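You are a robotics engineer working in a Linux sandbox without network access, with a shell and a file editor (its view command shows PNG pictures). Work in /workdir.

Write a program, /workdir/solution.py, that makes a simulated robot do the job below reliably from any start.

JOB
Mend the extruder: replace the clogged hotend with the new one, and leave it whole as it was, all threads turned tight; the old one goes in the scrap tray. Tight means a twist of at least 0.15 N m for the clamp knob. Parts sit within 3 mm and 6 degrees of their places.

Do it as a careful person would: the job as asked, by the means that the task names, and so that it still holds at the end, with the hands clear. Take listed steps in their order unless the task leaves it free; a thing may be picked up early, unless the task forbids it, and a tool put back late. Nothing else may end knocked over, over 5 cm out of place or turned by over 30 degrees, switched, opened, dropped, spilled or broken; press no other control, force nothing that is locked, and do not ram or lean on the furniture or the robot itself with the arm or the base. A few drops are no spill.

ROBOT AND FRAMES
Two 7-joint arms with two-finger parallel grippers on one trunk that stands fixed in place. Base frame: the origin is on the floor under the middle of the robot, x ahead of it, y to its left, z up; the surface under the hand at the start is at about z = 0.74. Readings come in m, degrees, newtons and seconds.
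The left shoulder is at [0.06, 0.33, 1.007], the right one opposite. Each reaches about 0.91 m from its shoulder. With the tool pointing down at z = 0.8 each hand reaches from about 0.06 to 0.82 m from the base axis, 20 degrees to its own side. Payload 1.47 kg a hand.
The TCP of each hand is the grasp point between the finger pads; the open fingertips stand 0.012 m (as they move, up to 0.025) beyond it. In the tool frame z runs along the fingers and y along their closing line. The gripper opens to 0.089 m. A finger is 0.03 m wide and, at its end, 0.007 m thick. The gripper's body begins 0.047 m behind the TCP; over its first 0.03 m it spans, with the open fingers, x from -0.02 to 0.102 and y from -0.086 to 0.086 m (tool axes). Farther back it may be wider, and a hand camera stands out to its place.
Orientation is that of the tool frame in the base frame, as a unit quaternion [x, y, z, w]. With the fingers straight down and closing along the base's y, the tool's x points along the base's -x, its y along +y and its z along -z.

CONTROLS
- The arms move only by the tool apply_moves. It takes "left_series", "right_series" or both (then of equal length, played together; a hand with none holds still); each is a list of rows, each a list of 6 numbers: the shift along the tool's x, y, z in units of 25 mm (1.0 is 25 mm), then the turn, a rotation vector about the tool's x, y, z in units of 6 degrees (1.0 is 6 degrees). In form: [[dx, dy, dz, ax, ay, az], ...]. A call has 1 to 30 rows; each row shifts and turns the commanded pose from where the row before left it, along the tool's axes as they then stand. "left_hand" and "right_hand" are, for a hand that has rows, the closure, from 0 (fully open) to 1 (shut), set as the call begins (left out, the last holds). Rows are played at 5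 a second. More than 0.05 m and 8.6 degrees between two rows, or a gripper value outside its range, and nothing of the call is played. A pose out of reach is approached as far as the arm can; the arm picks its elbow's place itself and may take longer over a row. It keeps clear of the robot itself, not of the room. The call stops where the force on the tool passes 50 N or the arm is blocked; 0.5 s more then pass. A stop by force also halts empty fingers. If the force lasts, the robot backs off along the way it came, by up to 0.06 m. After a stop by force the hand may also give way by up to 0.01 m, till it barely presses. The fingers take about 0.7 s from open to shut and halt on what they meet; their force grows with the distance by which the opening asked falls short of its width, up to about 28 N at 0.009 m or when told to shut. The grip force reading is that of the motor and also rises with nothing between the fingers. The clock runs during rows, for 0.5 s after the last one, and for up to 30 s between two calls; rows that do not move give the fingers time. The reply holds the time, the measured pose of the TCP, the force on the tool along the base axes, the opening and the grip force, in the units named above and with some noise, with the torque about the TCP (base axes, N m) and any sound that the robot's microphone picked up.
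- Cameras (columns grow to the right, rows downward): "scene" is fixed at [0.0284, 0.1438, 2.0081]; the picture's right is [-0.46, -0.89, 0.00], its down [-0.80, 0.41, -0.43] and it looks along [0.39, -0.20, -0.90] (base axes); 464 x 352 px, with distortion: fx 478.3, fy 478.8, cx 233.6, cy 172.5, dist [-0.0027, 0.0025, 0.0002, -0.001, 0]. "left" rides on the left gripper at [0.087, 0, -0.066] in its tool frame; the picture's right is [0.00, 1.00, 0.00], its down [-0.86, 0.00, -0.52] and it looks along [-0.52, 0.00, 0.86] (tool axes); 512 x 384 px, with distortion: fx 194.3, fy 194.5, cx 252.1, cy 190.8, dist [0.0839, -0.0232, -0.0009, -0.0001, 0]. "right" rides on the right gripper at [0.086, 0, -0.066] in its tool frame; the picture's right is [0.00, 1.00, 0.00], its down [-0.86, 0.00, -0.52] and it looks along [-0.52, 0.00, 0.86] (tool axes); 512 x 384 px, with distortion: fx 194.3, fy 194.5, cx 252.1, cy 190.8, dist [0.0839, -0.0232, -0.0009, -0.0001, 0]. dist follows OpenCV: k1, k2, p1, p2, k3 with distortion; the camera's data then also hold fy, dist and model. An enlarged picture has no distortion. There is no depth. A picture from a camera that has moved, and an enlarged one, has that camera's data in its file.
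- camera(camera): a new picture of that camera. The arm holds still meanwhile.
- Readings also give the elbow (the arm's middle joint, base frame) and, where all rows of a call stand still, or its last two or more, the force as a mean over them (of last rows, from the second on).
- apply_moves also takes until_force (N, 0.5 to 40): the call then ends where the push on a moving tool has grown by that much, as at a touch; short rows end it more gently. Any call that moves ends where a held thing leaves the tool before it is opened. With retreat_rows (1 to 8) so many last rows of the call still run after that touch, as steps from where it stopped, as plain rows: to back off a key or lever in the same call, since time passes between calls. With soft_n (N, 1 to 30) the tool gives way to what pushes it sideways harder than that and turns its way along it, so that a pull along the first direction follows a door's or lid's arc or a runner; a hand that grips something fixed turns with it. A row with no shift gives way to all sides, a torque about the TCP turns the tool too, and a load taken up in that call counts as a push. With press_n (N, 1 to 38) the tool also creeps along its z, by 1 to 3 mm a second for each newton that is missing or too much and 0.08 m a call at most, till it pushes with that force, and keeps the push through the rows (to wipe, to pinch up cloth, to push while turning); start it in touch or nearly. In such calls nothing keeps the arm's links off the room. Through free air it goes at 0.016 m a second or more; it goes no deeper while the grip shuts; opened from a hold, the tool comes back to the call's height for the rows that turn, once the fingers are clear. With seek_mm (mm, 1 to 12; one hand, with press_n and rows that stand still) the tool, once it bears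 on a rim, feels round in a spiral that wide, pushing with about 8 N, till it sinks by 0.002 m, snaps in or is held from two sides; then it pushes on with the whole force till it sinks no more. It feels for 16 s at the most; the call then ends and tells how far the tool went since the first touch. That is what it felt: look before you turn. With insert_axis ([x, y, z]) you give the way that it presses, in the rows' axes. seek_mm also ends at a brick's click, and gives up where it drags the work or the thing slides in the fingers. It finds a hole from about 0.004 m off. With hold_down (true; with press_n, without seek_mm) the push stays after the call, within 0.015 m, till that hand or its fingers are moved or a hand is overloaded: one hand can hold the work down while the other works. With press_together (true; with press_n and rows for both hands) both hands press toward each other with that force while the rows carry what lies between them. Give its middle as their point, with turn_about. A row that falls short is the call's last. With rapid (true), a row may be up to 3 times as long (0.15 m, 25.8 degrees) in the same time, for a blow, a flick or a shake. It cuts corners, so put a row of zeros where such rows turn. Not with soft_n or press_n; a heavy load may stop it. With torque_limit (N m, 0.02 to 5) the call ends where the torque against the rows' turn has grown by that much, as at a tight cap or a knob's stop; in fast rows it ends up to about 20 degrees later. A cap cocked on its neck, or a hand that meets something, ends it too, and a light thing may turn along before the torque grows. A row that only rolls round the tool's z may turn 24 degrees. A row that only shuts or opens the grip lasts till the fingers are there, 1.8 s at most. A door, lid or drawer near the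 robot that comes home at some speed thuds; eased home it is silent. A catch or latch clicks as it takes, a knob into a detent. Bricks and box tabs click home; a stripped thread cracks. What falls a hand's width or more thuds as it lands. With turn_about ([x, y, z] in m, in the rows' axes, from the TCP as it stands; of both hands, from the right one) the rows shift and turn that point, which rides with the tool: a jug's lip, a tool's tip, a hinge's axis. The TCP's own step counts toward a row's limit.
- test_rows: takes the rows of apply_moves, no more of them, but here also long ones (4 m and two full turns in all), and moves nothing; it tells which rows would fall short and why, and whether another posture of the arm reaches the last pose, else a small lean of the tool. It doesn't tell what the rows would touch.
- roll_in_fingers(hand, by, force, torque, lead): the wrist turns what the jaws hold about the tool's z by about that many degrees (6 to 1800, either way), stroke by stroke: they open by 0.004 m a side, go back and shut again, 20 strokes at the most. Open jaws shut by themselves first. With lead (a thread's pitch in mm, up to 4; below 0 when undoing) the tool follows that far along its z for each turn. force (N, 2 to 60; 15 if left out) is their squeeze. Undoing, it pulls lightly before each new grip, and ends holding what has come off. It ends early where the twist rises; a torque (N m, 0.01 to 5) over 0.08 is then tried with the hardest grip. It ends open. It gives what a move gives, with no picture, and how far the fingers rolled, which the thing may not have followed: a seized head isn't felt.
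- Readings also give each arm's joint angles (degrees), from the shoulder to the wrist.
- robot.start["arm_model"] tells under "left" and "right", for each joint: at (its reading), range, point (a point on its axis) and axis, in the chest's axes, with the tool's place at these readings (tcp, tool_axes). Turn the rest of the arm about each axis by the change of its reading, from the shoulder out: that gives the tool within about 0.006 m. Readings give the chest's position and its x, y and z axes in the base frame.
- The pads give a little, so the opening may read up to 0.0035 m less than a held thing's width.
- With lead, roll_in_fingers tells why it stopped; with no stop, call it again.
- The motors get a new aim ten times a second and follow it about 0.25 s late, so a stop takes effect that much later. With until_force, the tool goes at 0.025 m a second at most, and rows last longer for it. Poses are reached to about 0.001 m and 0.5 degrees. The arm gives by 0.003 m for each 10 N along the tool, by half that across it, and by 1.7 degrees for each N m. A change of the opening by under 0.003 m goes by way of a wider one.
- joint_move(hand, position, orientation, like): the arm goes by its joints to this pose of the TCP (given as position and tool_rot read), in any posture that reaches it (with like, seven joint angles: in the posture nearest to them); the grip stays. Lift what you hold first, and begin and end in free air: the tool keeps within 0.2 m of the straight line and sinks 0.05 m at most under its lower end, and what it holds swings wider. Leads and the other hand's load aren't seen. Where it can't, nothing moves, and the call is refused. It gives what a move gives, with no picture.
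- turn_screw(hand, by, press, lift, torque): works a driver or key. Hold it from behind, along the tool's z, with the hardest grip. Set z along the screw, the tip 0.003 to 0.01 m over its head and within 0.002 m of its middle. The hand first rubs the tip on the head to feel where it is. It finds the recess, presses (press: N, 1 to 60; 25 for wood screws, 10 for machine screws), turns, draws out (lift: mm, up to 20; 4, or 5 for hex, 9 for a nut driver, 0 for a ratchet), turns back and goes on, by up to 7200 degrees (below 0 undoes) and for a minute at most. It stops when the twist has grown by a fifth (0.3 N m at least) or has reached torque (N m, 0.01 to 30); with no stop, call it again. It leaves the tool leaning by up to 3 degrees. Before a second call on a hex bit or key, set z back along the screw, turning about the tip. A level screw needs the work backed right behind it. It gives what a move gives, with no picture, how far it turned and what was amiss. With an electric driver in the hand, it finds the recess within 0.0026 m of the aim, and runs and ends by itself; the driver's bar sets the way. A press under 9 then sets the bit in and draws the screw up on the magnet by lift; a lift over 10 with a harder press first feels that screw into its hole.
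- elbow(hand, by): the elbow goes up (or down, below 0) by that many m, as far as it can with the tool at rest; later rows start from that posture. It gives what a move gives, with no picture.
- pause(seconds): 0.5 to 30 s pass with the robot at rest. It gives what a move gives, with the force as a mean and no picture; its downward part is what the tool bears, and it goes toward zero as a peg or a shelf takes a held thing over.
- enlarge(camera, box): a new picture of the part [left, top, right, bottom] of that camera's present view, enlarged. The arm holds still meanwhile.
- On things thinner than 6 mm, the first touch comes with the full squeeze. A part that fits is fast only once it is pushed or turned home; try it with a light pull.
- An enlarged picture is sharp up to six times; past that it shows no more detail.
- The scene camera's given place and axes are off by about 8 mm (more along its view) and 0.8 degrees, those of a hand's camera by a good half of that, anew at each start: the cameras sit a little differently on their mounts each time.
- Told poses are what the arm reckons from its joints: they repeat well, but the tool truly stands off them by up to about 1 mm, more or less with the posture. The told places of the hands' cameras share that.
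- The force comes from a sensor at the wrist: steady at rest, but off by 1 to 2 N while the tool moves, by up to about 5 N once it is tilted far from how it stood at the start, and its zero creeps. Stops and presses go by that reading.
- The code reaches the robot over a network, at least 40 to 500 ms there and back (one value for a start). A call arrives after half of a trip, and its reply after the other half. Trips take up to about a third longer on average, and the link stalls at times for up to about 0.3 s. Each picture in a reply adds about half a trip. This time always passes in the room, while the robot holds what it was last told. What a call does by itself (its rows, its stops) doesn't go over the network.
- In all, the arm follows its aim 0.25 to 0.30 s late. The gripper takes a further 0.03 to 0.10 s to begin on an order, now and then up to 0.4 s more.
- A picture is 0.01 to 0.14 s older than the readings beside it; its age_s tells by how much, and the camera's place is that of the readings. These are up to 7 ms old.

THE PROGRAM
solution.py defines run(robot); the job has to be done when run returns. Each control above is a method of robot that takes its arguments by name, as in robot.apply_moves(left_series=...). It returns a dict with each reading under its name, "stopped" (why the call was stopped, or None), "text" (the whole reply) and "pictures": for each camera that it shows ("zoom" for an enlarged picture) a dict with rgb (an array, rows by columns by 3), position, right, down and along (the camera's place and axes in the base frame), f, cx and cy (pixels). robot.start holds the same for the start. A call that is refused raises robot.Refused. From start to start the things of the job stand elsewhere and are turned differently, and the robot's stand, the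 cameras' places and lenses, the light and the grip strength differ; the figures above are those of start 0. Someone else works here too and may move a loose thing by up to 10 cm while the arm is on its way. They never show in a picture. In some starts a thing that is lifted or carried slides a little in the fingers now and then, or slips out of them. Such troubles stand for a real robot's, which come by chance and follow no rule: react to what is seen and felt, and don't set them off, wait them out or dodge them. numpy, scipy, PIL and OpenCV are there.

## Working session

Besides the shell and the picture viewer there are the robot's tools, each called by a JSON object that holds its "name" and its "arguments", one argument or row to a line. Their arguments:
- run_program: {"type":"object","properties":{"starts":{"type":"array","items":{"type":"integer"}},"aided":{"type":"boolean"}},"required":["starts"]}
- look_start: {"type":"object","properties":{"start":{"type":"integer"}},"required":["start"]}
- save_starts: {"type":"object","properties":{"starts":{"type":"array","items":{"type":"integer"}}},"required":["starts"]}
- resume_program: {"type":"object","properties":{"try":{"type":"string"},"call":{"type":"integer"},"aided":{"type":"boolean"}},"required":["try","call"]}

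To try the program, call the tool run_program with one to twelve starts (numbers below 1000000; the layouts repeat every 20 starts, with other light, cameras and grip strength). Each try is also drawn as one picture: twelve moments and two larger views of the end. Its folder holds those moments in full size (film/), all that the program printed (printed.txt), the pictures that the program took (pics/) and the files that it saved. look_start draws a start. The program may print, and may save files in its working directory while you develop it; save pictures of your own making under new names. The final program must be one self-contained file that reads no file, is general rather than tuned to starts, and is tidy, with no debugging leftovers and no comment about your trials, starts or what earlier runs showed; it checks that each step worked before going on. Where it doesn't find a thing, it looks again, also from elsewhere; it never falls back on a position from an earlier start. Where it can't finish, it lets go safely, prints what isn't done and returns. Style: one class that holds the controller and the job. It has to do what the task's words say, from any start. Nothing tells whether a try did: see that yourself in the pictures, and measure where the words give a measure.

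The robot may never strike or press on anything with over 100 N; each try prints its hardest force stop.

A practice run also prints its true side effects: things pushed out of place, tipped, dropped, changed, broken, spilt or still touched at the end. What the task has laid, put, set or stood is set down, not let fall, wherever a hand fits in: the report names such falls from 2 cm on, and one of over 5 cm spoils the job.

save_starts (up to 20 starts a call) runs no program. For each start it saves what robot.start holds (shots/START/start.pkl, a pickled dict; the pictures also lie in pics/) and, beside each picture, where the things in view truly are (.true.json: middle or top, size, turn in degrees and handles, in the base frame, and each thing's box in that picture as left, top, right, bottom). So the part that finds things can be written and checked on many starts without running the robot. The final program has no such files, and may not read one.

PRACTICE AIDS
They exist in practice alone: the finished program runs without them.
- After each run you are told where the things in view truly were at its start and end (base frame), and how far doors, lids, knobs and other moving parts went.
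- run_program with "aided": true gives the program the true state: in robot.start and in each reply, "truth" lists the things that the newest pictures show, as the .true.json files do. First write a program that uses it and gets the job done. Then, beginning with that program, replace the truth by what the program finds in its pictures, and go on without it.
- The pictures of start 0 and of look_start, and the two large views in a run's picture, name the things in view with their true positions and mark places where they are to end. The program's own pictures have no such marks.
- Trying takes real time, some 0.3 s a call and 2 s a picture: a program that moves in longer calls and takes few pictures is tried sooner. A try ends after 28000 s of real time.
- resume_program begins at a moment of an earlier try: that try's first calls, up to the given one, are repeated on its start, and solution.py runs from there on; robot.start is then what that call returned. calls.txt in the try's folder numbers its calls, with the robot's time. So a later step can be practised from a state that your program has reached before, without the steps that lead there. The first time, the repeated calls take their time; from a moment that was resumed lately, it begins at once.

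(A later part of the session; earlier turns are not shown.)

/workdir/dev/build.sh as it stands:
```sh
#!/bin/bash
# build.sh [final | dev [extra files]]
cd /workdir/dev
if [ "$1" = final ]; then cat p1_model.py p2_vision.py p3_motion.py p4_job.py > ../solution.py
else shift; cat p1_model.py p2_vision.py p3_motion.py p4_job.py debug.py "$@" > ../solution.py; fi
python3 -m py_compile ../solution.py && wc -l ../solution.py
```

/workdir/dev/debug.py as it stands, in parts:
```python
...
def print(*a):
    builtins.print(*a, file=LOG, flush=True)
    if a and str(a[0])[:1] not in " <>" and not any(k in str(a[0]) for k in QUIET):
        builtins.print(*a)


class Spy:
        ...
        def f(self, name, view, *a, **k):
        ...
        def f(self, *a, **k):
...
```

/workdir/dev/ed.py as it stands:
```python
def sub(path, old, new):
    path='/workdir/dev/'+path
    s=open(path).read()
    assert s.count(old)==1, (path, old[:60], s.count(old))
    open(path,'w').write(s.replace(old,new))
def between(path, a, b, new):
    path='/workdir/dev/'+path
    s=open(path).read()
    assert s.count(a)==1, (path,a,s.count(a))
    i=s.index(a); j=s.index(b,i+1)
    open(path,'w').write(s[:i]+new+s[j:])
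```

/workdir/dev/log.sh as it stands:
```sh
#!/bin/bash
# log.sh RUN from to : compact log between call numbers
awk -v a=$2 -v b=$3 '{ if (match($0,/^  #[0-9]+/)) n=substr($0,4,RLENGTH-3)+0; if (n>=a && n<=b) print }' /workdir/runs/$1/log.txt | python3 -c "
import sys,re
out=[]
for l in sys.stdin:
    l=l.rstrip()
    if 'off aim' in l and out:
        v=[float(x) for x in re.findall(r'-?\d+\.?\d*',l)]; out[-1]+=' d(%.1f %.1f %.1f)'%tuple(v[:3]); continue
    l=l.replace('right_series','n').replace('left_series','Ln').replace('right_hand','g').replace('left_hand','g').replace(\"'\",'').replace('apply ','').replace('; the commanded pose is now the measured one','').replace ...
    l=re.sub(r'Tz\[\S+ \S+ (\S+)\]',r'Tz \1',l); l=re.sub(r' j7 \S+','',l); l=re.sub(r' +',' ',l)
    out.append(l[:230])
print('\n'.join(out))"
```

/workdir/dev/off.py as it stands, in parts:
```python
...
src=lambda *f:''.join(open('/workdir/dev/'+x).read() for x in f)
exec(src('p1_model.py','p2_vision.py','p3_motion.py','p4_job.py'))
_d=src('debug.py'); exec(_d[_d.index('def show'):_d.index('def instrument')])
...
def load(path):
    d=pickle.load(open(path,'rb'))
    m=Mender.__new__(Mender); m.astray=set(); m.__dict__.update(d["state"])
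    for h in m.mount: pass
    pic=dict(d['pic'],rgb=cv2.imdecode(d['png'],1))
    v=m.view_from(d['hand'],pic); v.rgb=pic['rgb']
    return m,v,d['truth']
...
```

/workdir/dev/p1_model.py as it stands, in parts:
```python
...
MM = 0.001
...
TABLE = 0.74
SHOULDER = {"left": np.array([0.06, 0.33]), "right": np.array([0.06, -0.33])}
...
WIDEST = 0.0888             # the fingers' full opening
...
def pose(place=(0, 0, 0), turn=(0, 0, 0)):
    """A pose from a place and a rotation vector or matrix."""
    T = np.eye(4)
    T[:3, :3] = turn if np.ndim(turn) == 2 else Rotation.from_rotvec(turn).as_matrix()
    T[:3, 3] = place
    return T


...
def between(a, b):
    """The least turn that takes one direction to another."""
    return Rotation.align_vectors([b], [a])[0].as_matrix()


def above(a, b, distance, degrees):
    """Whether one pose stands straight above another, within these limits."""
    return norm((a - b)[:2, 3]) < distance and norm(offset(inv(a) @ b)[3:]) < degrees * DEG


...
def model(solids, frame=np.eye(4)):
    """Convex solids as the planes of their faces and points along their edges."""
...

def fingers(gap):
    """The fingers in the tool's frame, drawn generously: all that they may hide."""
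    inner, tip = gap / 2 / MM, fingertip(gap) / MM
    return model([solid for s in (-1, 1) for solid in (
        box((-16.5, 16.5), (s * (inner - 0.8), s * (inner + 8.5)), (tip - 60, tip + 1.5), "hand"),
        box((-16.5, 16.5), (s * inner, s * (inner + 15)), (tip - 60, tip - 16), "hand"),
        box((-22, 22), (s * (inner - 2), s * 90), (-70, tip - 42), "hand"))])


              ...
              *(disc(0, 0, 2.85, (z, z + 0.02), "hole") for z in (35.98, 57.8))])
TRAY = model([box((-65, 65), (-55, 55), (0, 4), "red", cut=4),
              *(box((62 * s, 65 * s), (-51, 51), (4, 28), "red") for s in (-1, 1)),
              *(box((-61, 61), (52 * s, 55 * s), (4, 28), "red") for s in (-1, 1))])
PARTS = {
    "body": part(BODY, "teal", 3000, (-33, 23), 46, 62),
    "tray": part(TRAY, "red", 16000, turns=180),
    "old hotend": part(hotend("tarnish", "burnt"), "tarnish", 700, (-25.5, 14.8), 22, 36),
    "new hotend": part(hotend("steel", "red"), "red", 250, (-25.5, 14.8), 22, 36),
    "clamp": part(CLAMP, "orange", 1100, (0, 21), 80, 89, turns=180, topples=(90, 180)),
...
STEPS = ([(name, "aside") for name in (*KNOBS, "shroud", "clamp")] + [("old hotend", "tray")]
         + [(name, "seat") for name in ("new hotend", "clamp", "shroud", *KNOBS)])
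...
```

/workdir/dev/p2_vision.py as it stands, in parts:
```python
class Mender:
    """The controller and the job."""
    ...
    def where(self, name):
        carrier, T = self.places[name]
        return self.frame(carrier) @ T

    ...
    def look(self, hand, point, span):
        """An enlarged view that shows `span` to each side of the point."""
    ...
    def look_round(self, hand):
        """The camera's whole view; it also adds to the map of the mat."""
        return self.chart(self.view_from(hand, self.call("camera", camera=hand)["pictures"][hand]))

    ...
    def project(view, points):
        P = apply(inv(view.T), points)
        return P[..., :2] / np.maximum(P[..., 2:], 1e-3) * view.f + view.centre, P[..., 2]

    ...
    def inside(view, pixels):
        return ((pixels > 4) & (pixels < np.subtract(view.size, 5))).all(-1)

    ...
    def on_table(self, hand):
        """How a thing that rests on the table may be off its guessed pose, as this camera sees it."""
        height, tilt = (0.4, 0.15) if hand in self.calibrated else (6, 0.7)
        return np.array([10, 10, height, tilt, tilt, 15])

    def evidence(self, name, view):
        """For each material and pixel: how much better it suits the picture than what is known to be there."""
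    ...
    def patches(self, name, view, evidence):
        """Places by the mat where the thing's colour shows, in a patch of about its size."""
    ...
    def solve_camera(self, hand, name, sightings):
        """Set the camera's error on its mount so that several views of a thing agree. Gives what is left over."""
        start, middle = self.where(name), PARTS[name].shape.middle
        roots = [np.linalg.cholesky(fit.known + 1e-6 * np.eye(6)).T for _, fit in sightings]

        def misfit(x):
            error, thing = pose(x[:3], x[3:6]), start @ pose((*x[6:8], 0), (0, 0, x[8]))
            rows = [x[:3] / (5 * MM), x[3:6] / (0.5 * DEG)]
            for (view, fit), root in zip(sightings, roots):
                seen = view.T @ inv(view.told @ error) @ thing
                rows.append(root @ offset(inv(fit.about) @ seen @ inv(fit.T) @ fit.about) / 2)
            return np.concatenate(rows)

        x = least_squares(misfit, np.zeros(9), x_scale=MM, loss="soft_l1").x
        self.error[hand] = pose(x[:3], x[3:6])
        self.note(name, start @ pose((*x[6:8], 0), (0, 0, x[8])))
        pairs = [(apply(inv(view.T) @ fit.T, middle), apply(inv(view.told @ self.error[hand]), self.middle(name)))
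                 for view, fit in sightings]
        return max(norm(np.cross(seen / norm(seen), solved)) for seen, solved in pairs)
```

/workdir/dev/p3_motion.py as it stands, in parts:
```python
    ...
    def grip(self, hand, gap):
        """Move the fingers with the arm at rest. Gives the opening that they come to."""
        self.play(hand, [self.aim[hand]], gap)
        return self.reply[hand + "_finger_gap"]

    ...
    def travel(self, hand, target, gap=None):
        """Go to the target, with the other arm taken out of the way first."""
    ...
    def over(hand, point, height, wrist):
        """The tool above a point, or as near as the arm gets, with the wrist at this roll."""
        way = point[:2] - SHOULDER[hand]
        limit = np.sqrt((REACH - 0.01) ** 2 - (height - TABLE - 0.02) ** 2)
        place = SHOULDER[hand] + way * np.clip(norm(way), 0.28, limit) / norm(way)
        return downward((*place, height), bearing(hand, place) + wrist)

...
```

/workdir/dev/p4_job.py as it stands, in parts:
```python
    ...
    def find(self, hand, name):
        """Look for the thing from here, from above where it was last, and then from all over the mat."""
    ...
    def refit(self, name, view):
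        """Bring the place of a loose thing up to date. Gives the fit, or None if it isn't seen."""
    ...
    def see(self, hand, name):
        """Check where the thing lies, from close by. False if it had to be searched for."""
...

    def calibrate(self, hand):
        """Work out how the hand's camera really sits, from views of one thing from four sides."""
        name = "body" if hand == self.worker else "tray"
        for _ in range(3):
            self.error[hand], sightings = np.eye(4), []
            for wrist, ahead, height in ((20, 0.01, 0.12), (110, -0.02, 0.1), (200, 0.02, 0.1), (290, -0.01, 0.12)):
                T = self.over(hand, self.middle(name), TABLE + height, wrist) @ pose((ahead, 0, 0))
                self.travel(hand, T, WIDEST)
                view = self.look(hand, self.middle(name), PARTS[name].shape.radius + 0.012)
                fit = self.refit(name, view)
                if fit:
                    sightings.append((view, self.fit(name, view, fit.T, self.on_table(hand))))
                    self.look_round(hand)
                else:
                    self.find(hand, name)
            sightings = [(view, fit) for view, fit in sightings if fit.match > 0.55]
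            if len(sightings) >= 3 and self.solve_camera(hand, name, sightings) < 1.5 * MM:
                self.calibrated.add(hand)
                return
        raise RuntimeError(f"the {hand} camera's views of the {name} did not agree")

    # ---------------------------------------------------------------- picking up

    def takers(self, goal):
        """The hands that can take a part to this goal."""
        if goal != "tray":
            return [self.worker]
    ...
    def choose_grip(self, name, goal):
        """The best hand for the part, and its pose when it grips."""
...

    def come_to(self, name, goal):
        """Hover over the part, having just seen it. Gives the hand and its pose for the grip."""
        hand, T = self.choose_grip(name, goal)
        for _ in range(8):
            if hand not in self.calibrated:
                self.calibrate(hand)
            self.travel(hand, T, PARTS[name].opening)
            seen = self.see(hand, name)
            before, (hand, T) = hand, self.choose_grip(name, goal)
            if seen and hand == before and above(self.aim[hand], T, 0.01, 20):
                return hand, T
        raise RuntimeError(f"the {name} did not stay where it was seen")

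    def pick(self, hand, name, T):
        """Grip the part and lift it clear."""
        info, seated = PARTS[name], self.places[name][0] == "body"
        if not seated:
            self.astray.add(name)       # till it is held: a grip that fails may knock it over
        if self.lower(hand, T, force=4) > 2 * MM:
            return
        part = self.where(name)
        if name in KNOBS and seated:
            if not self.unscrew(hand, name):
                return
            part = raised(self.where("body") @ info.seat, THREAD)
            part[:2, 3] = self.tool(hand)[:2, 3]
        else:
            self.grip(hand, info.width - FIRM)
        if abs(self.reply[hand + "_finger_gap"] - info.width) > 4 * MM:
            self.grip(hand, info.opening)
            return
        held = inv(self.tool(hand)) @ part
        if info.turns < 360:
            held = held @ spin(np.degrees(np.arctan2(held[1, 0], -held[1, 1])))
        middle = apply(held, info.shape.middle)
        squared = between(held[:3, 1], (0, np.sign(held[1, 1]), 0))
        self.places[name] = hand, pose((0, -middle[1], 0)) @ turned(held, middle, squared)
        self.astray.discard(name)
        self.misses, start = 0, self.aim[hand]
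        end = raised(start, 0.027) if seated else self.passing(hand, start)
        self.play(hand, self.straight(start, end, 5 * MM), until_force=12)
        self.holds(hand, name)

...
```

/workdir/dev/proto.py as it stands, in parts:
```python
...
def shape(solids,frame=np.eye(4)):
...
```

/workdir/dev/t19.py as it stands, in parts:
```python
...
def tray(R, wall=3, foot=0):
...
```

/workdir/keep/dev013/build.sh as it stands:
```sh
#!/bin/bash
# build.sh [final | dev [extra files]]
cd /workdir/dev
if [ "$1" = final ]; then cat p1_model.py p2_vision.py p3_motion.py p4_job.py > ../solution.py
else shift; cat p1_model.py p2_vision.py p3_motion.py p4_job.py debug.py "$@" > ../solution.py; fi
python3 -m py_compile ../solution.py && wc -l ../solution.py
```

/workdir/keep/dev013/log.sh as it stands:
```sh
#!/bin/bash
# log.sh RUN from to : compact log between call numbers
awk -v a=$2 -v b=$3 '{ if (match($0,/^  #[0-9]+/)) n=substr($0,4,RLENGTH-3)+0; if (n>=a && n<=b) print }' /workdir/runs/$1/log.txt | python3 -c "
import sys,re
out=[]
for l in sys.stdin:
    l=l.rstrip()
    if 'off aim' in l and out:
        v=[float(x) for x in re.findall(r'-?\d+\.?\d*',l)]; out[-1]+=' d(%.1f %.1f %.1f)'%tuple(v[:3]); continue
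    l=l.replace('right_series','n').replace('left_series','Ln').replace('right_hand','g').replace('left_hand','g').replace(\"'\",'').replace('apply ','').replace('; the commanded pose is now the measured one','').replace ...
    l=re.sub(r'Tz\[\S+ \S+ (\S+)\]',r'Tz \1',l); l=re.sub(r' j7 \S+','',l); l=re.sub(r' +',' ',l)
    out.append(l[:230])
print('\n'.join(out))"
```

```bash
cd /workdir/dev; cat > /tmp/e.py <<'EOF'
import sys; sys.path.insert(0,'/workdir/dev')
from ed import *
between('p1_model.py','TRAY = model(','PARTS = {','TRAY = tray()\n')
sub('p1_model.py','''def fingers(gap):''','''def tray():
    """The scrap tray: a floor, and a wall that runs round it with round corners."""
    angle = np.radians([90 * corner + step for corner in range(4) for step in (0, 30, 60, 90)])
    centres = np.repeat([(57, 47), (-57, 47), (-57, -47), (57, -47)], 4, axis=0)
    inner, outer = (centres + radius * np.c_[np.cos(angle), np.sin(angle)] for radius in (5, 8))
    wall = [(np.array([inner[i - 1], outer[i - 1], outer[i], inner[i]]), (4, 28)) for i in range(len(outer))]
    return model([(*solid, "red", "red", True) for solid in [(outer, (0, 4)), *wall]])


def fingers(gap):''')
between('p4_job.py','    def calibrate(self, hand):','    # ---------------------------------------------------------------- picking up','''    def calibrate(self, hand):
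        """Work out how the hand's camera really sits, from views of one thing from four sides."""
        name = "body" if hand == self.worker else "tray"
        for attempt in range(3):
            self.error[hand], sightings = np.eye(4), []
            for wrist, ahead, height in ((20, 0.01, 0.12), (110, -0.02, 0.1), (200, 0.02, 0.1), (290, -0.01, 0.12)):
                T = self.over(hand, self.middle(name), TABLE + height + 0.01 * attempt, wrist)
                self.travel(hand, T @ pose((ahead * (-1) ** attempt, 0, 0)), WIDEST)
                view = self.look(hand, self.middle(name), PARTS[name].shape.radius + 0.012)
                fit = self.refit(name, view)
                if fit:
                    sightings.append((view, self.fit(name, view, fit.T, self.on_table(hand))))
                    self.look_round(hand)
                else:
                    self.find(hand, name)
            if self.solve_camera(hand, name, sightings) < 5 * MM:
                for view, _ in sightings:
                    view.T = view.told @ self.error[hand]
                near = np.array([3, 3, 3, 0.5, 0.5, 1])
                sightings = [(view, self.fit(name, view, self.where(name), near)) for view, _ in sightings]
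                if self.solve_camera(hand, name, sightings) < (1.5 + attempt / 2) * MM:
                    self.calibrated.add(hand)
                    return
        raise RuntimeError(f"the {hand} camera's views of the {name} did not agree")

''')
sub('p2_vision.py','''        start, middle = self.where(name), PARTS[name].shape.middle
''','''        sightings = [(view, fit) for view, fit in sightings if fit.match > 0.55]
        if len(sightings) < 3:
            return np.inf
        start, middle = self.where(name), PARTS[name].shape.middle
''')
between('p4_job.py','    def come_to(self, name, goal):','    def pick(self','''    def come_to(self, name, goal):
        """Hover over the part, having just seen it. Gives the hand and its pose for the grip."""
        hand, T = self.choose_grip(name, goal)
        hidden = False      # from above it, while a look from elsewhere has shown it still lying there
        for _ in range(8):
            if hand not in self.calibrated:
                self.calibrate(hand)
            self.travel(hand, T, PARTS[name].opening)
            before, last = hand, self.middle(name)
            seen = hidden or self.see(hand, name)
            hidden = not seen and self.places[name][0] is None and norm(self.middle(name) - last) < 3 * MM
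            hand, T = self.choose_grip(name, goal)
            if seen and hand == before and above(self.aim[hand], T, 0.01, 20):
                return hand, T
        raise RuntimeError(f"the {name} did not stay where it was seen")

''')
EOF
python3 /tmp/e.py; grep -n "DROP" ../runs/023_start14/log.txt; grep -n "fit.* body #" ../runs/023_start14/log.txt | awk '{print $3,$4,$6,$9,$10,$13}' | tr '\n' ';' | cut -c1-1800
```

```text
105:DROP left knob aside 0.6 from 61 mm, off body 99 (call 48)
187:DROP right knob aside 0.3 from 60 mm, off body 44 (call 79)
335:DROP shroud aside 1.0 from 34 mm, off body 151 (call 117)
379:DROP clamp aside 0.3 from 57 mm, off body 23 (call 129)
body #11: 0.21 [574.8 -41.3 -0.7;body #11: 0.85 [572.0 -38.6 4.4;body #14: 0.38 [567.8 -35.2 5.2;body #14: 0.76 [557.3 -34.9 5.1;body #19: 0.30 [555.1 -37.6 3.2;body #19: 0.93 [552.1 -48.9 4.4;body #22: 0.48 [556.7 -54.5 4.9;body #22: 0.92 [566.6 -53.6 4.9;body #25: 0.69 [562.2 -44.4 5.1;body #56: 0.77 [563.1 -43.3 8.2;body #113: 0.68 [561.4 -42.1 9.9;body #125: 0.80 [561.7 -41.8 9.7;
```

```bash
cd /workdir/dev; ./log.sh 023_start14 126 150 | grep -v "^< is_at\|^> is_at\|^< see\|^> lower\|^> see" | cut -c1-190; cd ../runs/023_start14; python3 -c "
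import cv2,numpy as np,glob
fs=[f for f in sorted(glob.glob('o*.jpg')) if int(f[1:4])>128]
fs=fs[:3]+fs[len(fs)//2:len(fs)//2+1]+fs[-2:]; print(fs)
ims=[cv2.resize(cv2.imread(f),(426,320)) for f in fs]
cv2.imwrite('/workdir/pics/m.png',np.vstack([np.hstack(ims[:3]),np.hstack(ims[3:])]))"
```

```text
 #126 t311 {uf: 4 n: 13} p[561.7 -41.3 777.1] ely -0.11 F[0.2 -0.1 -0.4] Tz -0.01 gap88.9/0.0 d(0.1 -0.1 -0.2)
< lower -0.00024437185354464486
 #127 t312 {g: 0.234 n: 1} p[561.5 -41.1 777.1] ely -0.11 F[-0.1 0.1 0.4] Tz -0.01 gap80.1/28.0 mean[0.07 -0.02 0.12] d(-0.1 0.1 -0.2)
 #128 t314 {uf: 12 n: 6} p[561.7 -40.4 804.6] ely -0.12 F[0.2 -0.4 -0.3] Tz -0.02 gap80.1/28.0 d(0.1 0.8 0.3)
> put right clamp aside (after call 128)
> set_aside right clamp right (after call 128)
 #129 t316 {n: 5} p[564.1 -60.3 814.9] ely -0.13 F[0.2 -0.4 -0.3] Tz -0.01 gap80.1/28.0 d(0.1 -0.0 -0.5)
DROP clamp aside 0.3 from 57 mm off body 23 (call 129)
 #130 t317 {g: 0.009 n: 2} p[568.1 -89.2 815.2] ely -0.13 F[-0.1 0.0 -0.5] Tz -0.01 gap87.8/0.0 d(0.5 -0.4 -0.2)
 #131 t318 {g: 0.234 n: 1} p[568.0 -89.1 815.2] ely -0.13 F[0.2 -0.2 -0.3] Tz -0.01 gap67.9/0.0 mean[0.13 -0.18 -0.18] d(0.4 -0.3 -0.2)
The clamp has slipped out of the fingers.
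 LOST right clamp (after call 131)
> come_to clamp aside (after call 131)
 #132 t320 {g: 0.0 n: 5} p[568.0 -89.3 837.9] ely -0.14 F[0.2 -0.1 -0.4] Tz -0.01 gap88.9/0.0 d(-0.1 -0.2 -0.1)
 fit(0.1s) clamp #133: edge 0.00 cover 0.03 [568.4 -89.6 720.9 | 6.0 -0.4 -0.2]
 search(2.3s) clamp #133: edge 0.98 cover 0.88 [563.2 -62.9 758.6 | 6.4 1.0 -24.4]
 #134 t324 {g: 0.0 n: 6} p[562.0 -47.7 838.0] ely -0.09 F[1.2 0.3 -0.2] Tz -0.08 gap88.9/0.0 d(-0.0 -0.0 0.0)
 fit(0.1s) clamp #135: edge 0.97 cover 0.94 [563.2 -63.5 759.1 | 7.6 0.9 -25.1]
 search(2.7s) clamp #135: edge 0.97 cover 0.93 [563.2 -63.5 759.0 | 7.5 0.8 -24.8]
> pick right clamp (after call 135)
 #136 t330 {uf: 4 n: 10} p[562.1 -48.8 813.5] ely -0.08 F[0.5 0.0 0.6] Tz -0.04 gap88.9/0.0 STOP row 8 : the force on the tool changed by as much as was asked; the commanded pose now lies on
 #137 t331 {uf: 4 n: 5} p[561.8 -46.1 808.5] ely -0.08 F[1.0 0.1 -0.2] Tz -0.06 gap88.9/0.0 STOP row 4 : the force on the tool changed by as much as was asked; the commanded pose now lies on
< lower 0.01447329702957767
> come_to clamp aside (after call 137)
 #138 t333 {g: 0.0 n: 5} p[561.1 -48.7 837.7] ely -0.09 F[0.8 0.2 -0.2] Tz -0.07 gap88.9/0.0 d(-0.6 -0.6 -0.3)
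 fit(0.1s) clamp #139: edge 0.98 cover 0.92 [565.7 -67.8 759.2 | 9.5 1.3 -25.5]
 search(2.5s) clamp #139: edge 0.98 cover 0.92 [565.6 -67.7 759.0 | 9.3 1.1 -25.1]
> pick right clamp (after call 139)
 #140 t338 {uf: 4 n: 11} p[563.9 -52.2 812.1] ely -0.09 F[0.4 -0.5 1.1] Tz -0.05 gap89.2/0.0 STOP row 9 : the force on the tool changed by as much as was asked; the commanded pose now lies o
 #141 t340 {uf: 4 n: 5} p[563.8 -49.6 807.0] ely -0.08 F[1.0 0.1 0.0] Tz -0.07 gap88.9/1.0 STOP row 4 : the force on the tool changed by as much as was asked; the commanded pose now lies on 
< lower 0.01307190437643968
> come_to clamp aside (after call 141)
 #142 t341 {g: 0.0 n: 5} p[563.8 -51.8 838.5] ely -0.09 F[0.8 0.3 -0.5] Tz -0.05 gap88.9/0.0 d(0.1 0.4 0.5)
 fit(0.1s) clamp #143: edge 0.57 cover 0.85 [567.9 -67.2 757.3 | 9.5 0.7 -23.3]
 search(2.0s) clamp #143: edge 0.96 cover 0.94 [568.7 -72.3 759.0 | 10.7 0.6 -24.7]
> pick right clamp (after call 143)
 #144 t346 {uf: 4 n: 11} p[567.1 -56.7 810.9] ely -0.09 F[1.0 -0.2 -0.4] Tz -0.06 gap88.9/0.0 STOP row 9 : the force on the tool changed by as much as was asked; the commanded pose now lies 
 #145 t348 {uf: 4 n: 5} p[565.5 -57.5 794.3] ely -0.09 F[0.7 0.1 0.1] Tz -0.06 gap88.9/0.0 d(-0.7 -0.4 0.3)
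< lower 0.0003267433204685588
 #146 t353 {g: 0.234 n: 1} p[565.4 -57.2 794.9] ely -0.08 F[0.8 1.3 2.0] Tz -0.08 gap85.1/28.0 mean[0.64 1.23 1.86] d(-0.8 -0.1 0.9)
 #147 t354 {g: 0.0 n: 1} p[566.4 -58.1 794.4] ely -0.09 F[0.9 -0.1 -0.1] Tz -0.06 gap88.9/0.0 mean[0.82 0.32 0.51] d(0.2 -1.0 0.4)
> come_to clamp aside (after call 147)
 #148 t356 {g: 0.0 n: 6} p[565.6 -57.6 838.3] ely -0.10 F[0.8 0.1 0.0] Tz -0.06 gap88.9/0.0 mean[0.72 -0.15 0.06] d(-0.6 -0.5 0.3)
 fit(0.1s) clamp #149: edge 0.96 cover 0.93 [570.6 -76.5 759.9 | 11.6 1.5 -25.7]
 search(2.3s) clamp #149: edge 0.97 cover 0.94 [570.6 -76.4 759.6 | 11.4 1.0 -25.3]
> pick right clamp (after call 149)
 #150 t362 {uf: 4 n: 11} p[568.3 -60.1 811.1] ely -0.09 F[0.6 0.1 -0.1] Tz -0.05 gap88.9/0.0 STOP row 10 : the force on the tool changed by as much as was asked; the commanded pose now lies 
['o133.jpg', 'o135.jpg', 'o139.jpg', 'o197.jpg', 'o248.jpg', 'o253.jpg']
```

View /workdir/pics/m.png

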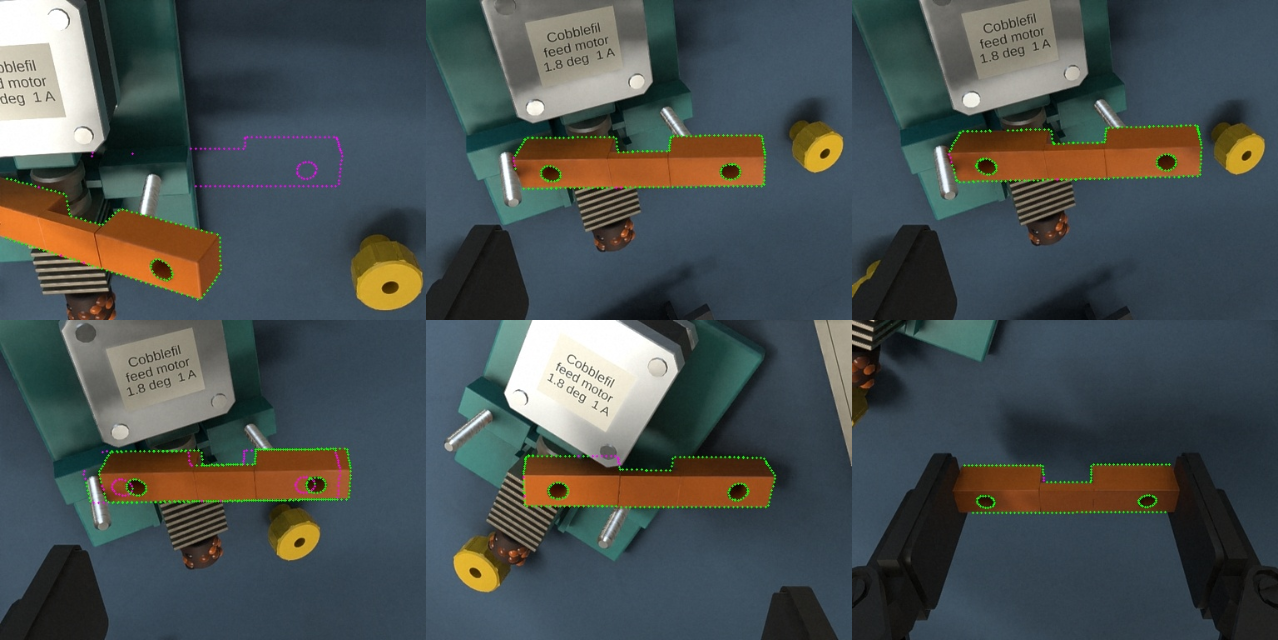

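```bash
cd /workdir/dev; grep -n "DROP" ../runs/023_start6/log.txt | tail -2; n=$(grep "DROP" ../runs/023_start6/log.txt | tail -1 | sed 's/.*call \([0-9]*\).*/\1/'); ./log.sh 023_start6 $((n-6)) $((n+22)) | grep -v "^< is_at\|^> is_at\|^< see\|^> lower\|^> see\|^< spot" | cut -c1-170
```

```text
664:DROP clamp seat 1.0 from 57 mm, off body 12 (call 211)
748:DROP shroud seat 0.3 from 49 mm, off body 125 (call 233)
 #228 t468 {g: 0.302 n: 6} p[319.6 -87.7 838.0] ely -0.17 F[-0.5 -0.4 0.2] Tz 0.0 gap61.9/0.0 d(-0.7 -0.6 0.0)
 fit(0.1s) shroud #229: edge 0.80 cover 0.90 [347.3 -78.7 731.8 | 17.5 -0.0 0.0]
> pick right shroud (after call 229)
 #230 t472 {uf: 4 n: 13} p[320.0 -87.8 778.3] ely -0.15 F[-0.9 -0.1 0.0] Tz 0.0 gap61.9/0.0 d(-0.1 -0.6 -0.3)
< lower -0.00028834458788884465
 #231 t473 {g: 0.617 n: 1} p[319.9 -87.9 778.4] ely -0.15 F[-0.8 -0.1 -0.1] Tz -0.01 gap46.0/28.0 mean[-0.82 -0.22 0.06] d(-0.2 -0.7 -0.2)
 #232 t474 {uf: 12 n: 6} p[319.6 -87.8 806.7] ely -0.16 F[-0.5 -0.1 -0.3] Tz 0.0 gap46.0/28.0 d(-0.5 -0.6 0.2)
> put right shroud seat (after call 232)
> seat right shroud (after call 232)
 #233 t476 {n: 3} p[344.5 -96.4 828.0] ely -0.16 F[-0.8 0.0 -0.3] Tz -0.01 gap46.0/28.0 d(0.3 -0.0 -0.4)
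DROP shroud seat 0.3 from 49 mm off body 125 (call 233)
 #234 t477 {g: 0.392 n: 2} p[376.1 -108.4 836.1] ely -0.15 F[-0.6 -0.2 -0.3] Tz -0.01 gap54.0/0.0 d(0.4 0.0 -0.3)
 #235 t478 {g: 0.617 n: 1} p[375.7 -108.3 836.2] ely -0.15 F[-0.9 0.1 0.0] Tz -0.01 gap34.0/0.0 mean[-0.72 -0.12 0.04] d(-0.0 0.1 -0.2)
The shroud has slipped out of the fingers.
 LOST right shroud (after call 235)
> come_to shroud seat (after call 235)
 #236 t479 {g: 0.302 n: 4} p[375.7 -108.4 837.6] ely -0.15 F[-0.4 -0.2 0.0] Tz 0.0 gap61.9/0.0 d(-0.4 -0.2 -0.4)
 fit(0.1s) shroud #237: edge 0.02 cover 0.23 [403.1 -97.1 727.5 | 13.1 0.9 2.5]
 search(1.4s) shroud #237: none
The shroud is not where it was expected.
> find right shroud (after call 237)
> spot right shroud (after call 237)
 search(4.4s) shroud #239: edge 0.72 cover 0.93 [167.6 113.4 732.3 | -89.7 0.0 0.0]
 #240 t489 {g: 0.302 rapid: True n: 12} p[167.9 142.2 836.1] ely -0.18 F[-0.4 -0.2 0.0] Tz -0.01 gap61.9/0.0 d(0.5 0.3 -1.9)
 fit(0.1s) shroud #241: edge 0.09 cover 0.60 [168.7 115.9 728.0 | -89.7 0.3 7.9]
 search(3.4s) shroud #241: none
The shroud is not where it was expected.
> find right shroud (after call 241)
> spot right shroud (after call 241)
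 #243 t496 {rapid: True n: 12} p[167.8 135.3 898.8] ely -0.19 F[-0.7 -0.2 0.2] Tz 0.0 gap61.9/0.0 d(0.3 0.2 -1.2)
> spot right shroud (after call 243)
 #245 t499 {n: 10} p[167.9 135.1 899.1] ely -0.23 F[-0.7 -0.2 -0.1] Tz 0.0 gap61.9/0.0 d(0.4 -0.0 -0.9)
> spot right shroud (after call 245)
 search(4.3s) shroud #247: none
 #248 t506 {rapid: True n: 10} p[168.2 135.8 899.0] ely -0.24 F[-0.8 -0.2 0.1] Tz 0.0 gap61.9/0.0 d(0.7 0.7 -1.0)
> spot right shroud (after call 248)
 search(4.5s) shroud #250: none
 #251 t512 {n: 1} p[168.2 135.7 898.9] ely -0.24 F[-0.6 0.2 0.3] Tz 0.0 gap61.9/0.0 mean[-0.63 0.23 0.17] d(0.6 0.4 -0.8)
 #252 t514 elbow {hand: right by: -0.025} p[167.7 135.7 899.2] ely -0.22 F[-0.8 0.3 -0.2] Tz -0.01 gap61.9/0.0
 #253 t518 {rapid: True n: 21} p[516.0 -114.0 959.6] ely -0.07 F[-0.5 -0.4 0.1] Tz 0.0 gap61.9/0.0 d(0.0 -0.1 -0.4)
> spot right shroud (after call 253)
 search(5.3s) shroud #255: none
 search(3.9s) shroud #256: none
 search(4.2s) shroud #257: none
```

```bash
cd /workdir/dev; export OMP_NUM_THREADS=1; cat > /tmp/v.py <<'EOF'
import sys; sys.path.insert(0,'/workdir/dev')
from off import *
run=sys.argv[1]; ims=[]
for n in sys.argv[2:]:
    p=glob.glob(f'/workdir/runs/{run}/v{int(n):03d}?.pkl')[0]
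    m,v,truth=load(p); ims.append(cv2.resize(v.rgb,(426,320)))
    print(n,[(t['centre'],t.get('tilt')) for t in truth if t['name']=='fan shroud'])
ims+=[0*ims[0]]*(-len(ims)%3)
cv2.imwrite('/workdir/pics/m.png',np.vstack([np.hstack(ims[i:i+3]) for i in range(0,len(ims),3)])[...,::-1])
EOF
python3 /tmp/v.py 023_start6 237 238 239 241 244 254
```

```text
237 [([0.212, -0.072, 0.758], 180)]
238 [([0.212, -0.072, 0.758], 180)]
239 [([0.212, -0.072, 0.758], 180)]
241 [([0.212, -0.072, 0.758], 180)]
244 [([0.212, -0.072, 0.758], 180)]
254 [([0.212, -0.072, 0.758], 180)]
```

View /workdir/pics/m.png

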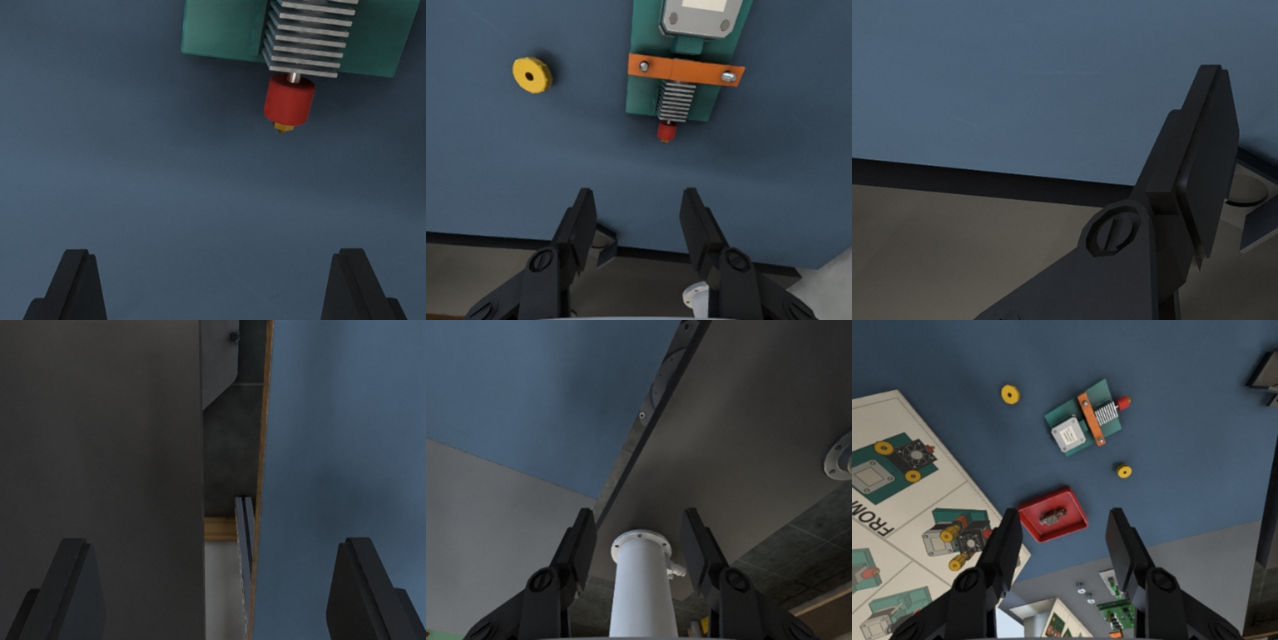

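```bash
cd /workdir/dev; export OMP_NUM_THREADS=1; cat > /tmp/w.py <<'EOF'
import sys; sys.path.insert(0,'/workdir/dev')
from off import *
ims=[]
for p in sorted(glob.glob('/workdir/runs/023_start6/v2[4-9]?r.pkl')):
    m,v,truth=load(p)
    px,d=m.project(v,np.array([0.212,-0.072,0.758]))
    if m.inside(v,px) and d>0:
        print(p[-9:],round(v.f),np.round(px),round(float(d),2),[np.round(s[:2],2).tolist() for s in m.patches('shroud',v,m.evidence('shroud',v))])
        im=v.rgb.copy(); cv2.circle(im,tuple(int(a) for a in px),30,(255,255,0),1); ims.append(cv2.resize(im,(426,320)))
ims=ims[:6]; ims+=[0*ims[0]]*(-len(ims)%3)
cv2.imwrite('/workdir/pics/m.png',np.vstack([np.hstack(ims[i:i+3]) for i in range(0,len(ims),3)])[...,::-1])
EOF
python3 /tmp/w.py
```

```text
v242r.pkl 194 [284. 319.] 0.28 []
v246r.pkl 194 [351. 253.] 0.3 [[0.23, -0.06]]
v247r.pkl 571 [250. 218.] 0.3 [[0.22, -0.07]]
v249r.pkl 194 [ 97. 203.] 0.25 [[0.81, 0.09]]
v254r.pkl 194 [505.  73.] 0.23 [[0.23, -0.08], [0.72, -0.22], [0.61, 0.31]]
v259r.pkl 194 [222. 280.] 0.43 [[0.41, -0.47]]
v271r.pkl 194 [256. 286.] 0.44 [[0.45, -0.44]]
v285r.pkl 194 [200. 289.] 0.45 [[0.36, 0.25], [0.62, -0.03], [0.48, -0.13]]
```

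View /workdir/pics/m.png

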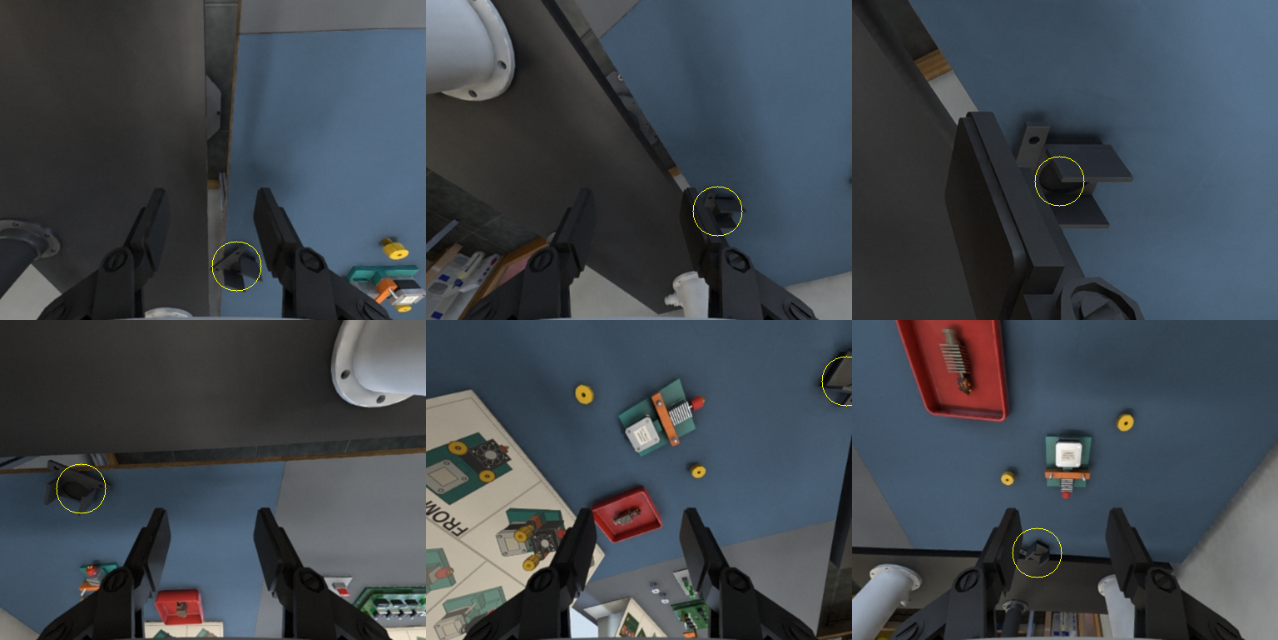

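```bash
cd /workdir/dev; cat > x9.py <<'EOF'


# test harness: pretend that the reach is shorter, so that the far extruder has to be drawn nearer
_within = Mender.within_reach


def within_reach(self):
    global REACH
    body = self.where("body")
    far = max(norm((body @ PARTS[name].seat @ PARTS[name].hold)[:2, 3] - SHOULDER[self.worker]) for name, _ in STEPS)
    keep, REACH = REACH, far - 0.01
    T = _within(self)
    REACH = keep
    builtins.print("farthest grip", round(far, 3), "drawn by", np.round((T - body)[:2, 3], 3))
    return T


Mender.within_reach = within_reach
EOF
./build.sh dev x9.py
```

```text
1534 ../solution.py
```

{"name": "run_program", "arguments": {
  "starts": [8,9,13,18],
  "aided": true
}}

```text
start 8: the program ran to its end; ended at 688 s after 295 calls; force stops 0; side effects: none; picture: runs/024_start8/film.png
truly, at the start (base frame, m): extruder body middle [0.684, -0.086, 0.761], turned -109.0 degrees; new hotend middle [0.555, -0.057, 0.751], turned 130.0 degrees; hotend clamp middle [0.672, -0.082, 0.765], turned -109.0 degrees; fan shroud middle [0.652, -0.075, 0.766], turned -109.0 degrees; clamp knob middle [0.682, -0.054, 0.787], turned -109.0 degrees; clamp knob middle [0.663, -0.109, 0.787], turned -109.0 degrees; clogged hotend middle [0.647, -0.073, 0.759], turned -109.0 degrees; scrap top [0.622, 0.107, 0.744], turned 131.0 degrees; plug-in relay middle [0.566, 0.275, 0.764], turned -90.0 degrees; blade fuse middle [0.566, 0.32, 0.759], turned -90.0 degrees; terminal plug middle [0.614, 0.294, 0.759], turned -90.0 degrees; blade fuse middle [0.566, 0.365, 0.759], turned -90.0 degrees; parts stand middle [0.59, 0.32, 0.748], turned -90.0 degrees; terminal plug middle [0.614, 0.346, 0.759], turned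 -90.0 degrees; scrap tray middle [0.622, 0.107, 0.754], turned 131.0 degrees; thumb nut middle [0.711, 0.29, 0.751], turned 90.0 degrees
truly, at the end (base frame, m): extruder body middle [0.684, -0.086, 0.761], turned -108.0 degrees; new hotend middle [0.647, -0.074, 0.759], turned -109.0 degrees; hotend clamp middle [0.673, -0.083, 0.765], turned -109.0 degrees; fan shroud middle [0.653, -0.076, 0.766], turned -109.0 degrees; clamp knob middle [0.682, -0.055, 0.787], turned 147.0 degrees; clamp knob middle [0.663, -0.11, 0.787], turned -171.0 degrees; clogged hotend middle [0.618, 0.107, 0.755], turned -75.0 degrees; scrap top [0.622, 0.107, 0.744], turned 131.0 degrees; scrap tray middle [0.622, 0.107, 0.754], turned 131.0 degrees; leaflet middle [0.883, -0.066, 0.873], turned -83.0 degrees; blade fuse middle [0.566, 0.365, 0.759], turned -90.0 degrees; blade fuse middle [0.566, 0.32, 0.759], turned -90.0 degrees; plug-in relay middle [0.566, 0.275, 0.764], turned -90.0 degrees; terminal plug middle [0.614, 0.294, 0.759], turned -90.0 degrees; thumb nut middle [0.711, 0.29, 0.751], turned 90.0 degrees; terminal plug middle [0.614, 0.346, 0.759], turned -90.0 degrees
farthest grip 0.681 drawn by [-0.021 -0.009]
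The left knob bears a twist of 0.21 N m.
The right knob bears a twist of 0.20 N m.
The extruder is mended, and the old hotend lies in the scrap tray.

start 9: the program ran to its end; ended at 657 s after 298 calls; force stops 0; side effects: none; picture: runs/024_start9/film.png
truly, at the start (base frame, m): extruder body middle [0.719, -0.132, 0.761], turned -89.0 degrees; new hotend middle [0.661, 0.019, 0.751], turned 148.0 degrees; hotend clamp middle [0.707, -0.133, 0.765], turned -89.0 degrees; fan shroud middle [0.685, -0.133, 0.766], turned -89.0 degrees; clamp knob middle [0.706, -0.104, 0.787], turned -89.0 degrees; clamp knob middle [0.707, -0.162, 0.787], turned -89.0 degrees; clogged hotend middle [0.679, -0.133, 0.759], turned -89.0 degrees; scrap top [0.675, 0.18, 0.744], turned -90.0 degrees; scrap tray middle [0.675, 0.18, 0.754], turned -90.0 degrees; plug-in relay middle [0.666, 0.325, 0.764], turned -90.0 degrees; blade fuse middle [0.666, 0.37, 0.759], turned -90.0 degrees; terminal plug middle [0.714, 0.344, 0.759], turned -90.0 degrees; blade fuse middle [0.666, 0.415, 0.759], turned -90.0 degrees; parts stand middle [0.69, 0.37, 0.748], turned -90.0 degrees
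truly, at the end (base frame, m): extruder body middle [0.719, -0.133, 0.761], turned -88.0 degrees; new hotend middle [0.679, -0.134, 0.759], turned -89.0 degrees; hotend clamp middle [0.707, -0.133, 0.765], turned -88.0 degrees; fan shroud middle [0.685, -0.133, 0.766], turned -89.0 degrees; clamp knob middle [0.706, -0.104, 0.787], turned 126.0 degrees; clamp knob middle [0.707, -0.162, 0.787], turned -161.0 degrees; clogged hotend middle [0.672, 0.177, 0.755], turned -51.0 degrees; scrap top [0.675, 0.18, 0.744], turned -90.0 degrees; leaflet middle [0.958, 0.035, 0.873], turned -73.0 degrees; scrap tray middle [0.675, 0.18, 0.754], turned -90.0 degrees; blade fuse middle [0.666, 0.415, 0.759], turned -90.0 degrees; blade fuse middle [0.666, 0.37, 0.759], turned -90.0 degrees; plug-in relay middle [0.666, 0.325, 0.764], turned -90.0 degrees
farthest grip 0.684 drawn by [-0.022 -0.008]
The left knob bears a twist of 0.21 N m.
The right knob bears a twist of 0.20 N m.
The extruder is mended, and the old hotend lies in the scrap tray.

start 13: the program ran to its end; ended at 585 s after 297 calls; force stops 0; side effects: none; picture: runs/024_start13/film.png
truly, at the start (base frame, m): extruder body middle [0.701, -0.083, 0.761], turned -74.0 degrees; new hotend middle [0.513, -0.061, 0.751], turned 150.0 degrees; hotend clamp middle [0.689, -0.087, 0.765], turned -74.0 degrees; fan shroud middle [0.669, -0.093, 0.766], turned -74.0 degrees; clamp knob middle [0.681, -0.059, 0.787], turned -74.0 degrees; clamp knob middle [0.697, -0.115, 0.787], turned -74.0 degrees; clogged hotend middle [0.663, -0.095, 0.759], turned -74.0 degrees; scrap top [0.625, 0.18, 0.744], turned -90.0 degrees; scrap tray middle [0.625, 0.18, 0.754], turned -90.0 degrees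; plug-in relay middle [0.616, 0.325, 0.764], turned -90.0 degrees; blade fuse middle [0.616, 0.37, 0.759], turned -90.0 degrees; terminal plug middle [0.664, 0.344, 0.759], turned -90.0 degrees; parts stand middle [0.64, 0.37, 0.748], turned -90.0 degrees; blade fuse middle [0.616, 0.415, 0.759], turned -90.0 degrees; terminal plug middle [0.664, 0.396, 0.759], turned -90.0 degrees
truly, at the end (base frame, m): extruder body middle [0.681, -0.094, 0.761], turned -67.0 degrees; new hotend middle [0.646, -0.109, 0.759], turned -67.0 degrees; hotend clamp middle [0.494, -0.06, 0.746], turned -52.0 degrees; fan shroud middle [0.549, -0.168, 0.758], turned -67.0 degrees; clamp knob middle [0.579, -0.029, 0.751], turned 71.0 degrees; clamp knob middle [0.645, -0.205, 0.751], turned 59.0 degrees; clogged hotend middle [0.622, 0.177, 0.755], turned -37.0 degrees; scrap top [0.625, 0.18, 0.744], turned -90.0 degrees; scrap tray middle [0.625, 0.18, 0.754], turned -90.0 degrees; blade fuse middle [0.616, 0.415, 0.759], turned -90.0 degrees; blade fuse middle [0.616, 0.37, 0.759], turned -90.0 degrees; plug-in relay middle [0.616, 0.325, 0.764], turned -90.0 degrees; parts stand middle [0.64, 0.37, 0.748], turned -90.0 degrees; terminal plug middle [0.664, 0.396, 0.759], turned -90.0 degrees; leaflet middle [0.914, -0.156, 0.873], turned -91.0 degrees; terminal plug middle [0.664, 0.344, 0.759], turned -90.0 degrees
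farthest grip 0.678 drawn by [-0.021 -0.009]
Stopped: the clamp did not get there in many tries.

start 18: the program ran to its end; ended at 628 s after 277 calls; force stops 0; side effects: none; picture: runs/024_start18/film.png
truly, at the start (base frame, m): extruder body middle [0.693, -0.18, 0.761], turned -49.0 degrees; new hotend middle [0.709, -0.044, 0.751], turned 3.0 degrees; hotend clamp middle [0.683, -0.188, 0.765], turned -49.0 degrees; fan shroud middle [0.667, -0.203, 0.766], turned -49.0 degrees; clamp knob middle [0.664, -0.167, 0.787], turned -49.0 degrees; clamp knob middle [0.702, -0.21, 0.787], turned -49.0 degrees; clogged hotend middle [0.663, -0.206, 0.759], turned -49.0 degrees; scrap top [0.515, -0.19, 0.744], turned -19.0 degrees; scrap tray middle [0.515, -0.19, 0.754], turned -19.0 degrees; plug-in relay middle [0.566, 0.175, 0.764], turned -90.0 degrees; blade fuse middle [0.566, 0.22, 0.759], turned -90.0 degrees; terminal plug middle [0.614, 0.194, 0.759], turned -90.0 degrees; blade fuse middle [0.566, 0.265, 0.759], turned -90.0 degrees; parts stand middle [0.59, 0.22, 0.748], turned -90.0 degrees; terminal plug middle [0.614, 0.246, 0.759], turned -90.0 degrees
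truly, at the end (base frame, m): extruder body middle [0.692, -0.179, 0.761], turned -49.0 degrees; new hotend middle [0.662, -0.205, 0.759], turned -50.0 degrees; hotend clamp middle [0.683, -0.188, 0.765], turned -49.0 degrees; fan shroud middle [0.667, -0.202, 0.766], turned -49.0 degrees; clamp knob middle [0.664, -0.165, 0.787], turned 123.0 degrees; clamp knob middle [0.702, -0.209, 0.787], turned -77.0 degrees; clogged hotend middle [0.514, -0.195, 0.755], turned -43.0 degrees; scrap top [0.515, -0.19, 0.744], turned -19.0 degrees; scrap tray middle [0.515, -0.19, 0.754], turned -19.0 degrees; leaflet middle [0.898, -0.265, 0.873], turned -84.0 degrees; blade fuse middle [0.566, 0.265, 0.759], turned -90.0 degrees; blade fuse middle [0.566, 0.22, 0.759], turned -90.0 degrees; plug-in relay middle [0.566, 0.175, 0.764], turned -90.0 degrees; stepper driver middle [0.568, 0.622, 0.756], turned -96.0 degrees; terminal plug middle [0.614, 0.246, 0.759], turned -90.0 degrees; thumb nut middle [0.711, 0.19, 0.751], turned 90.0 degrees
farthest grip 0.652 drawn by [-0.023 -0.004]
The left knob bears a twist of 0.20 N m.
The right knob bears a twist of 0.20 N m.
The extruder is mended, and the old hotend lies in the scrap tray.
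```

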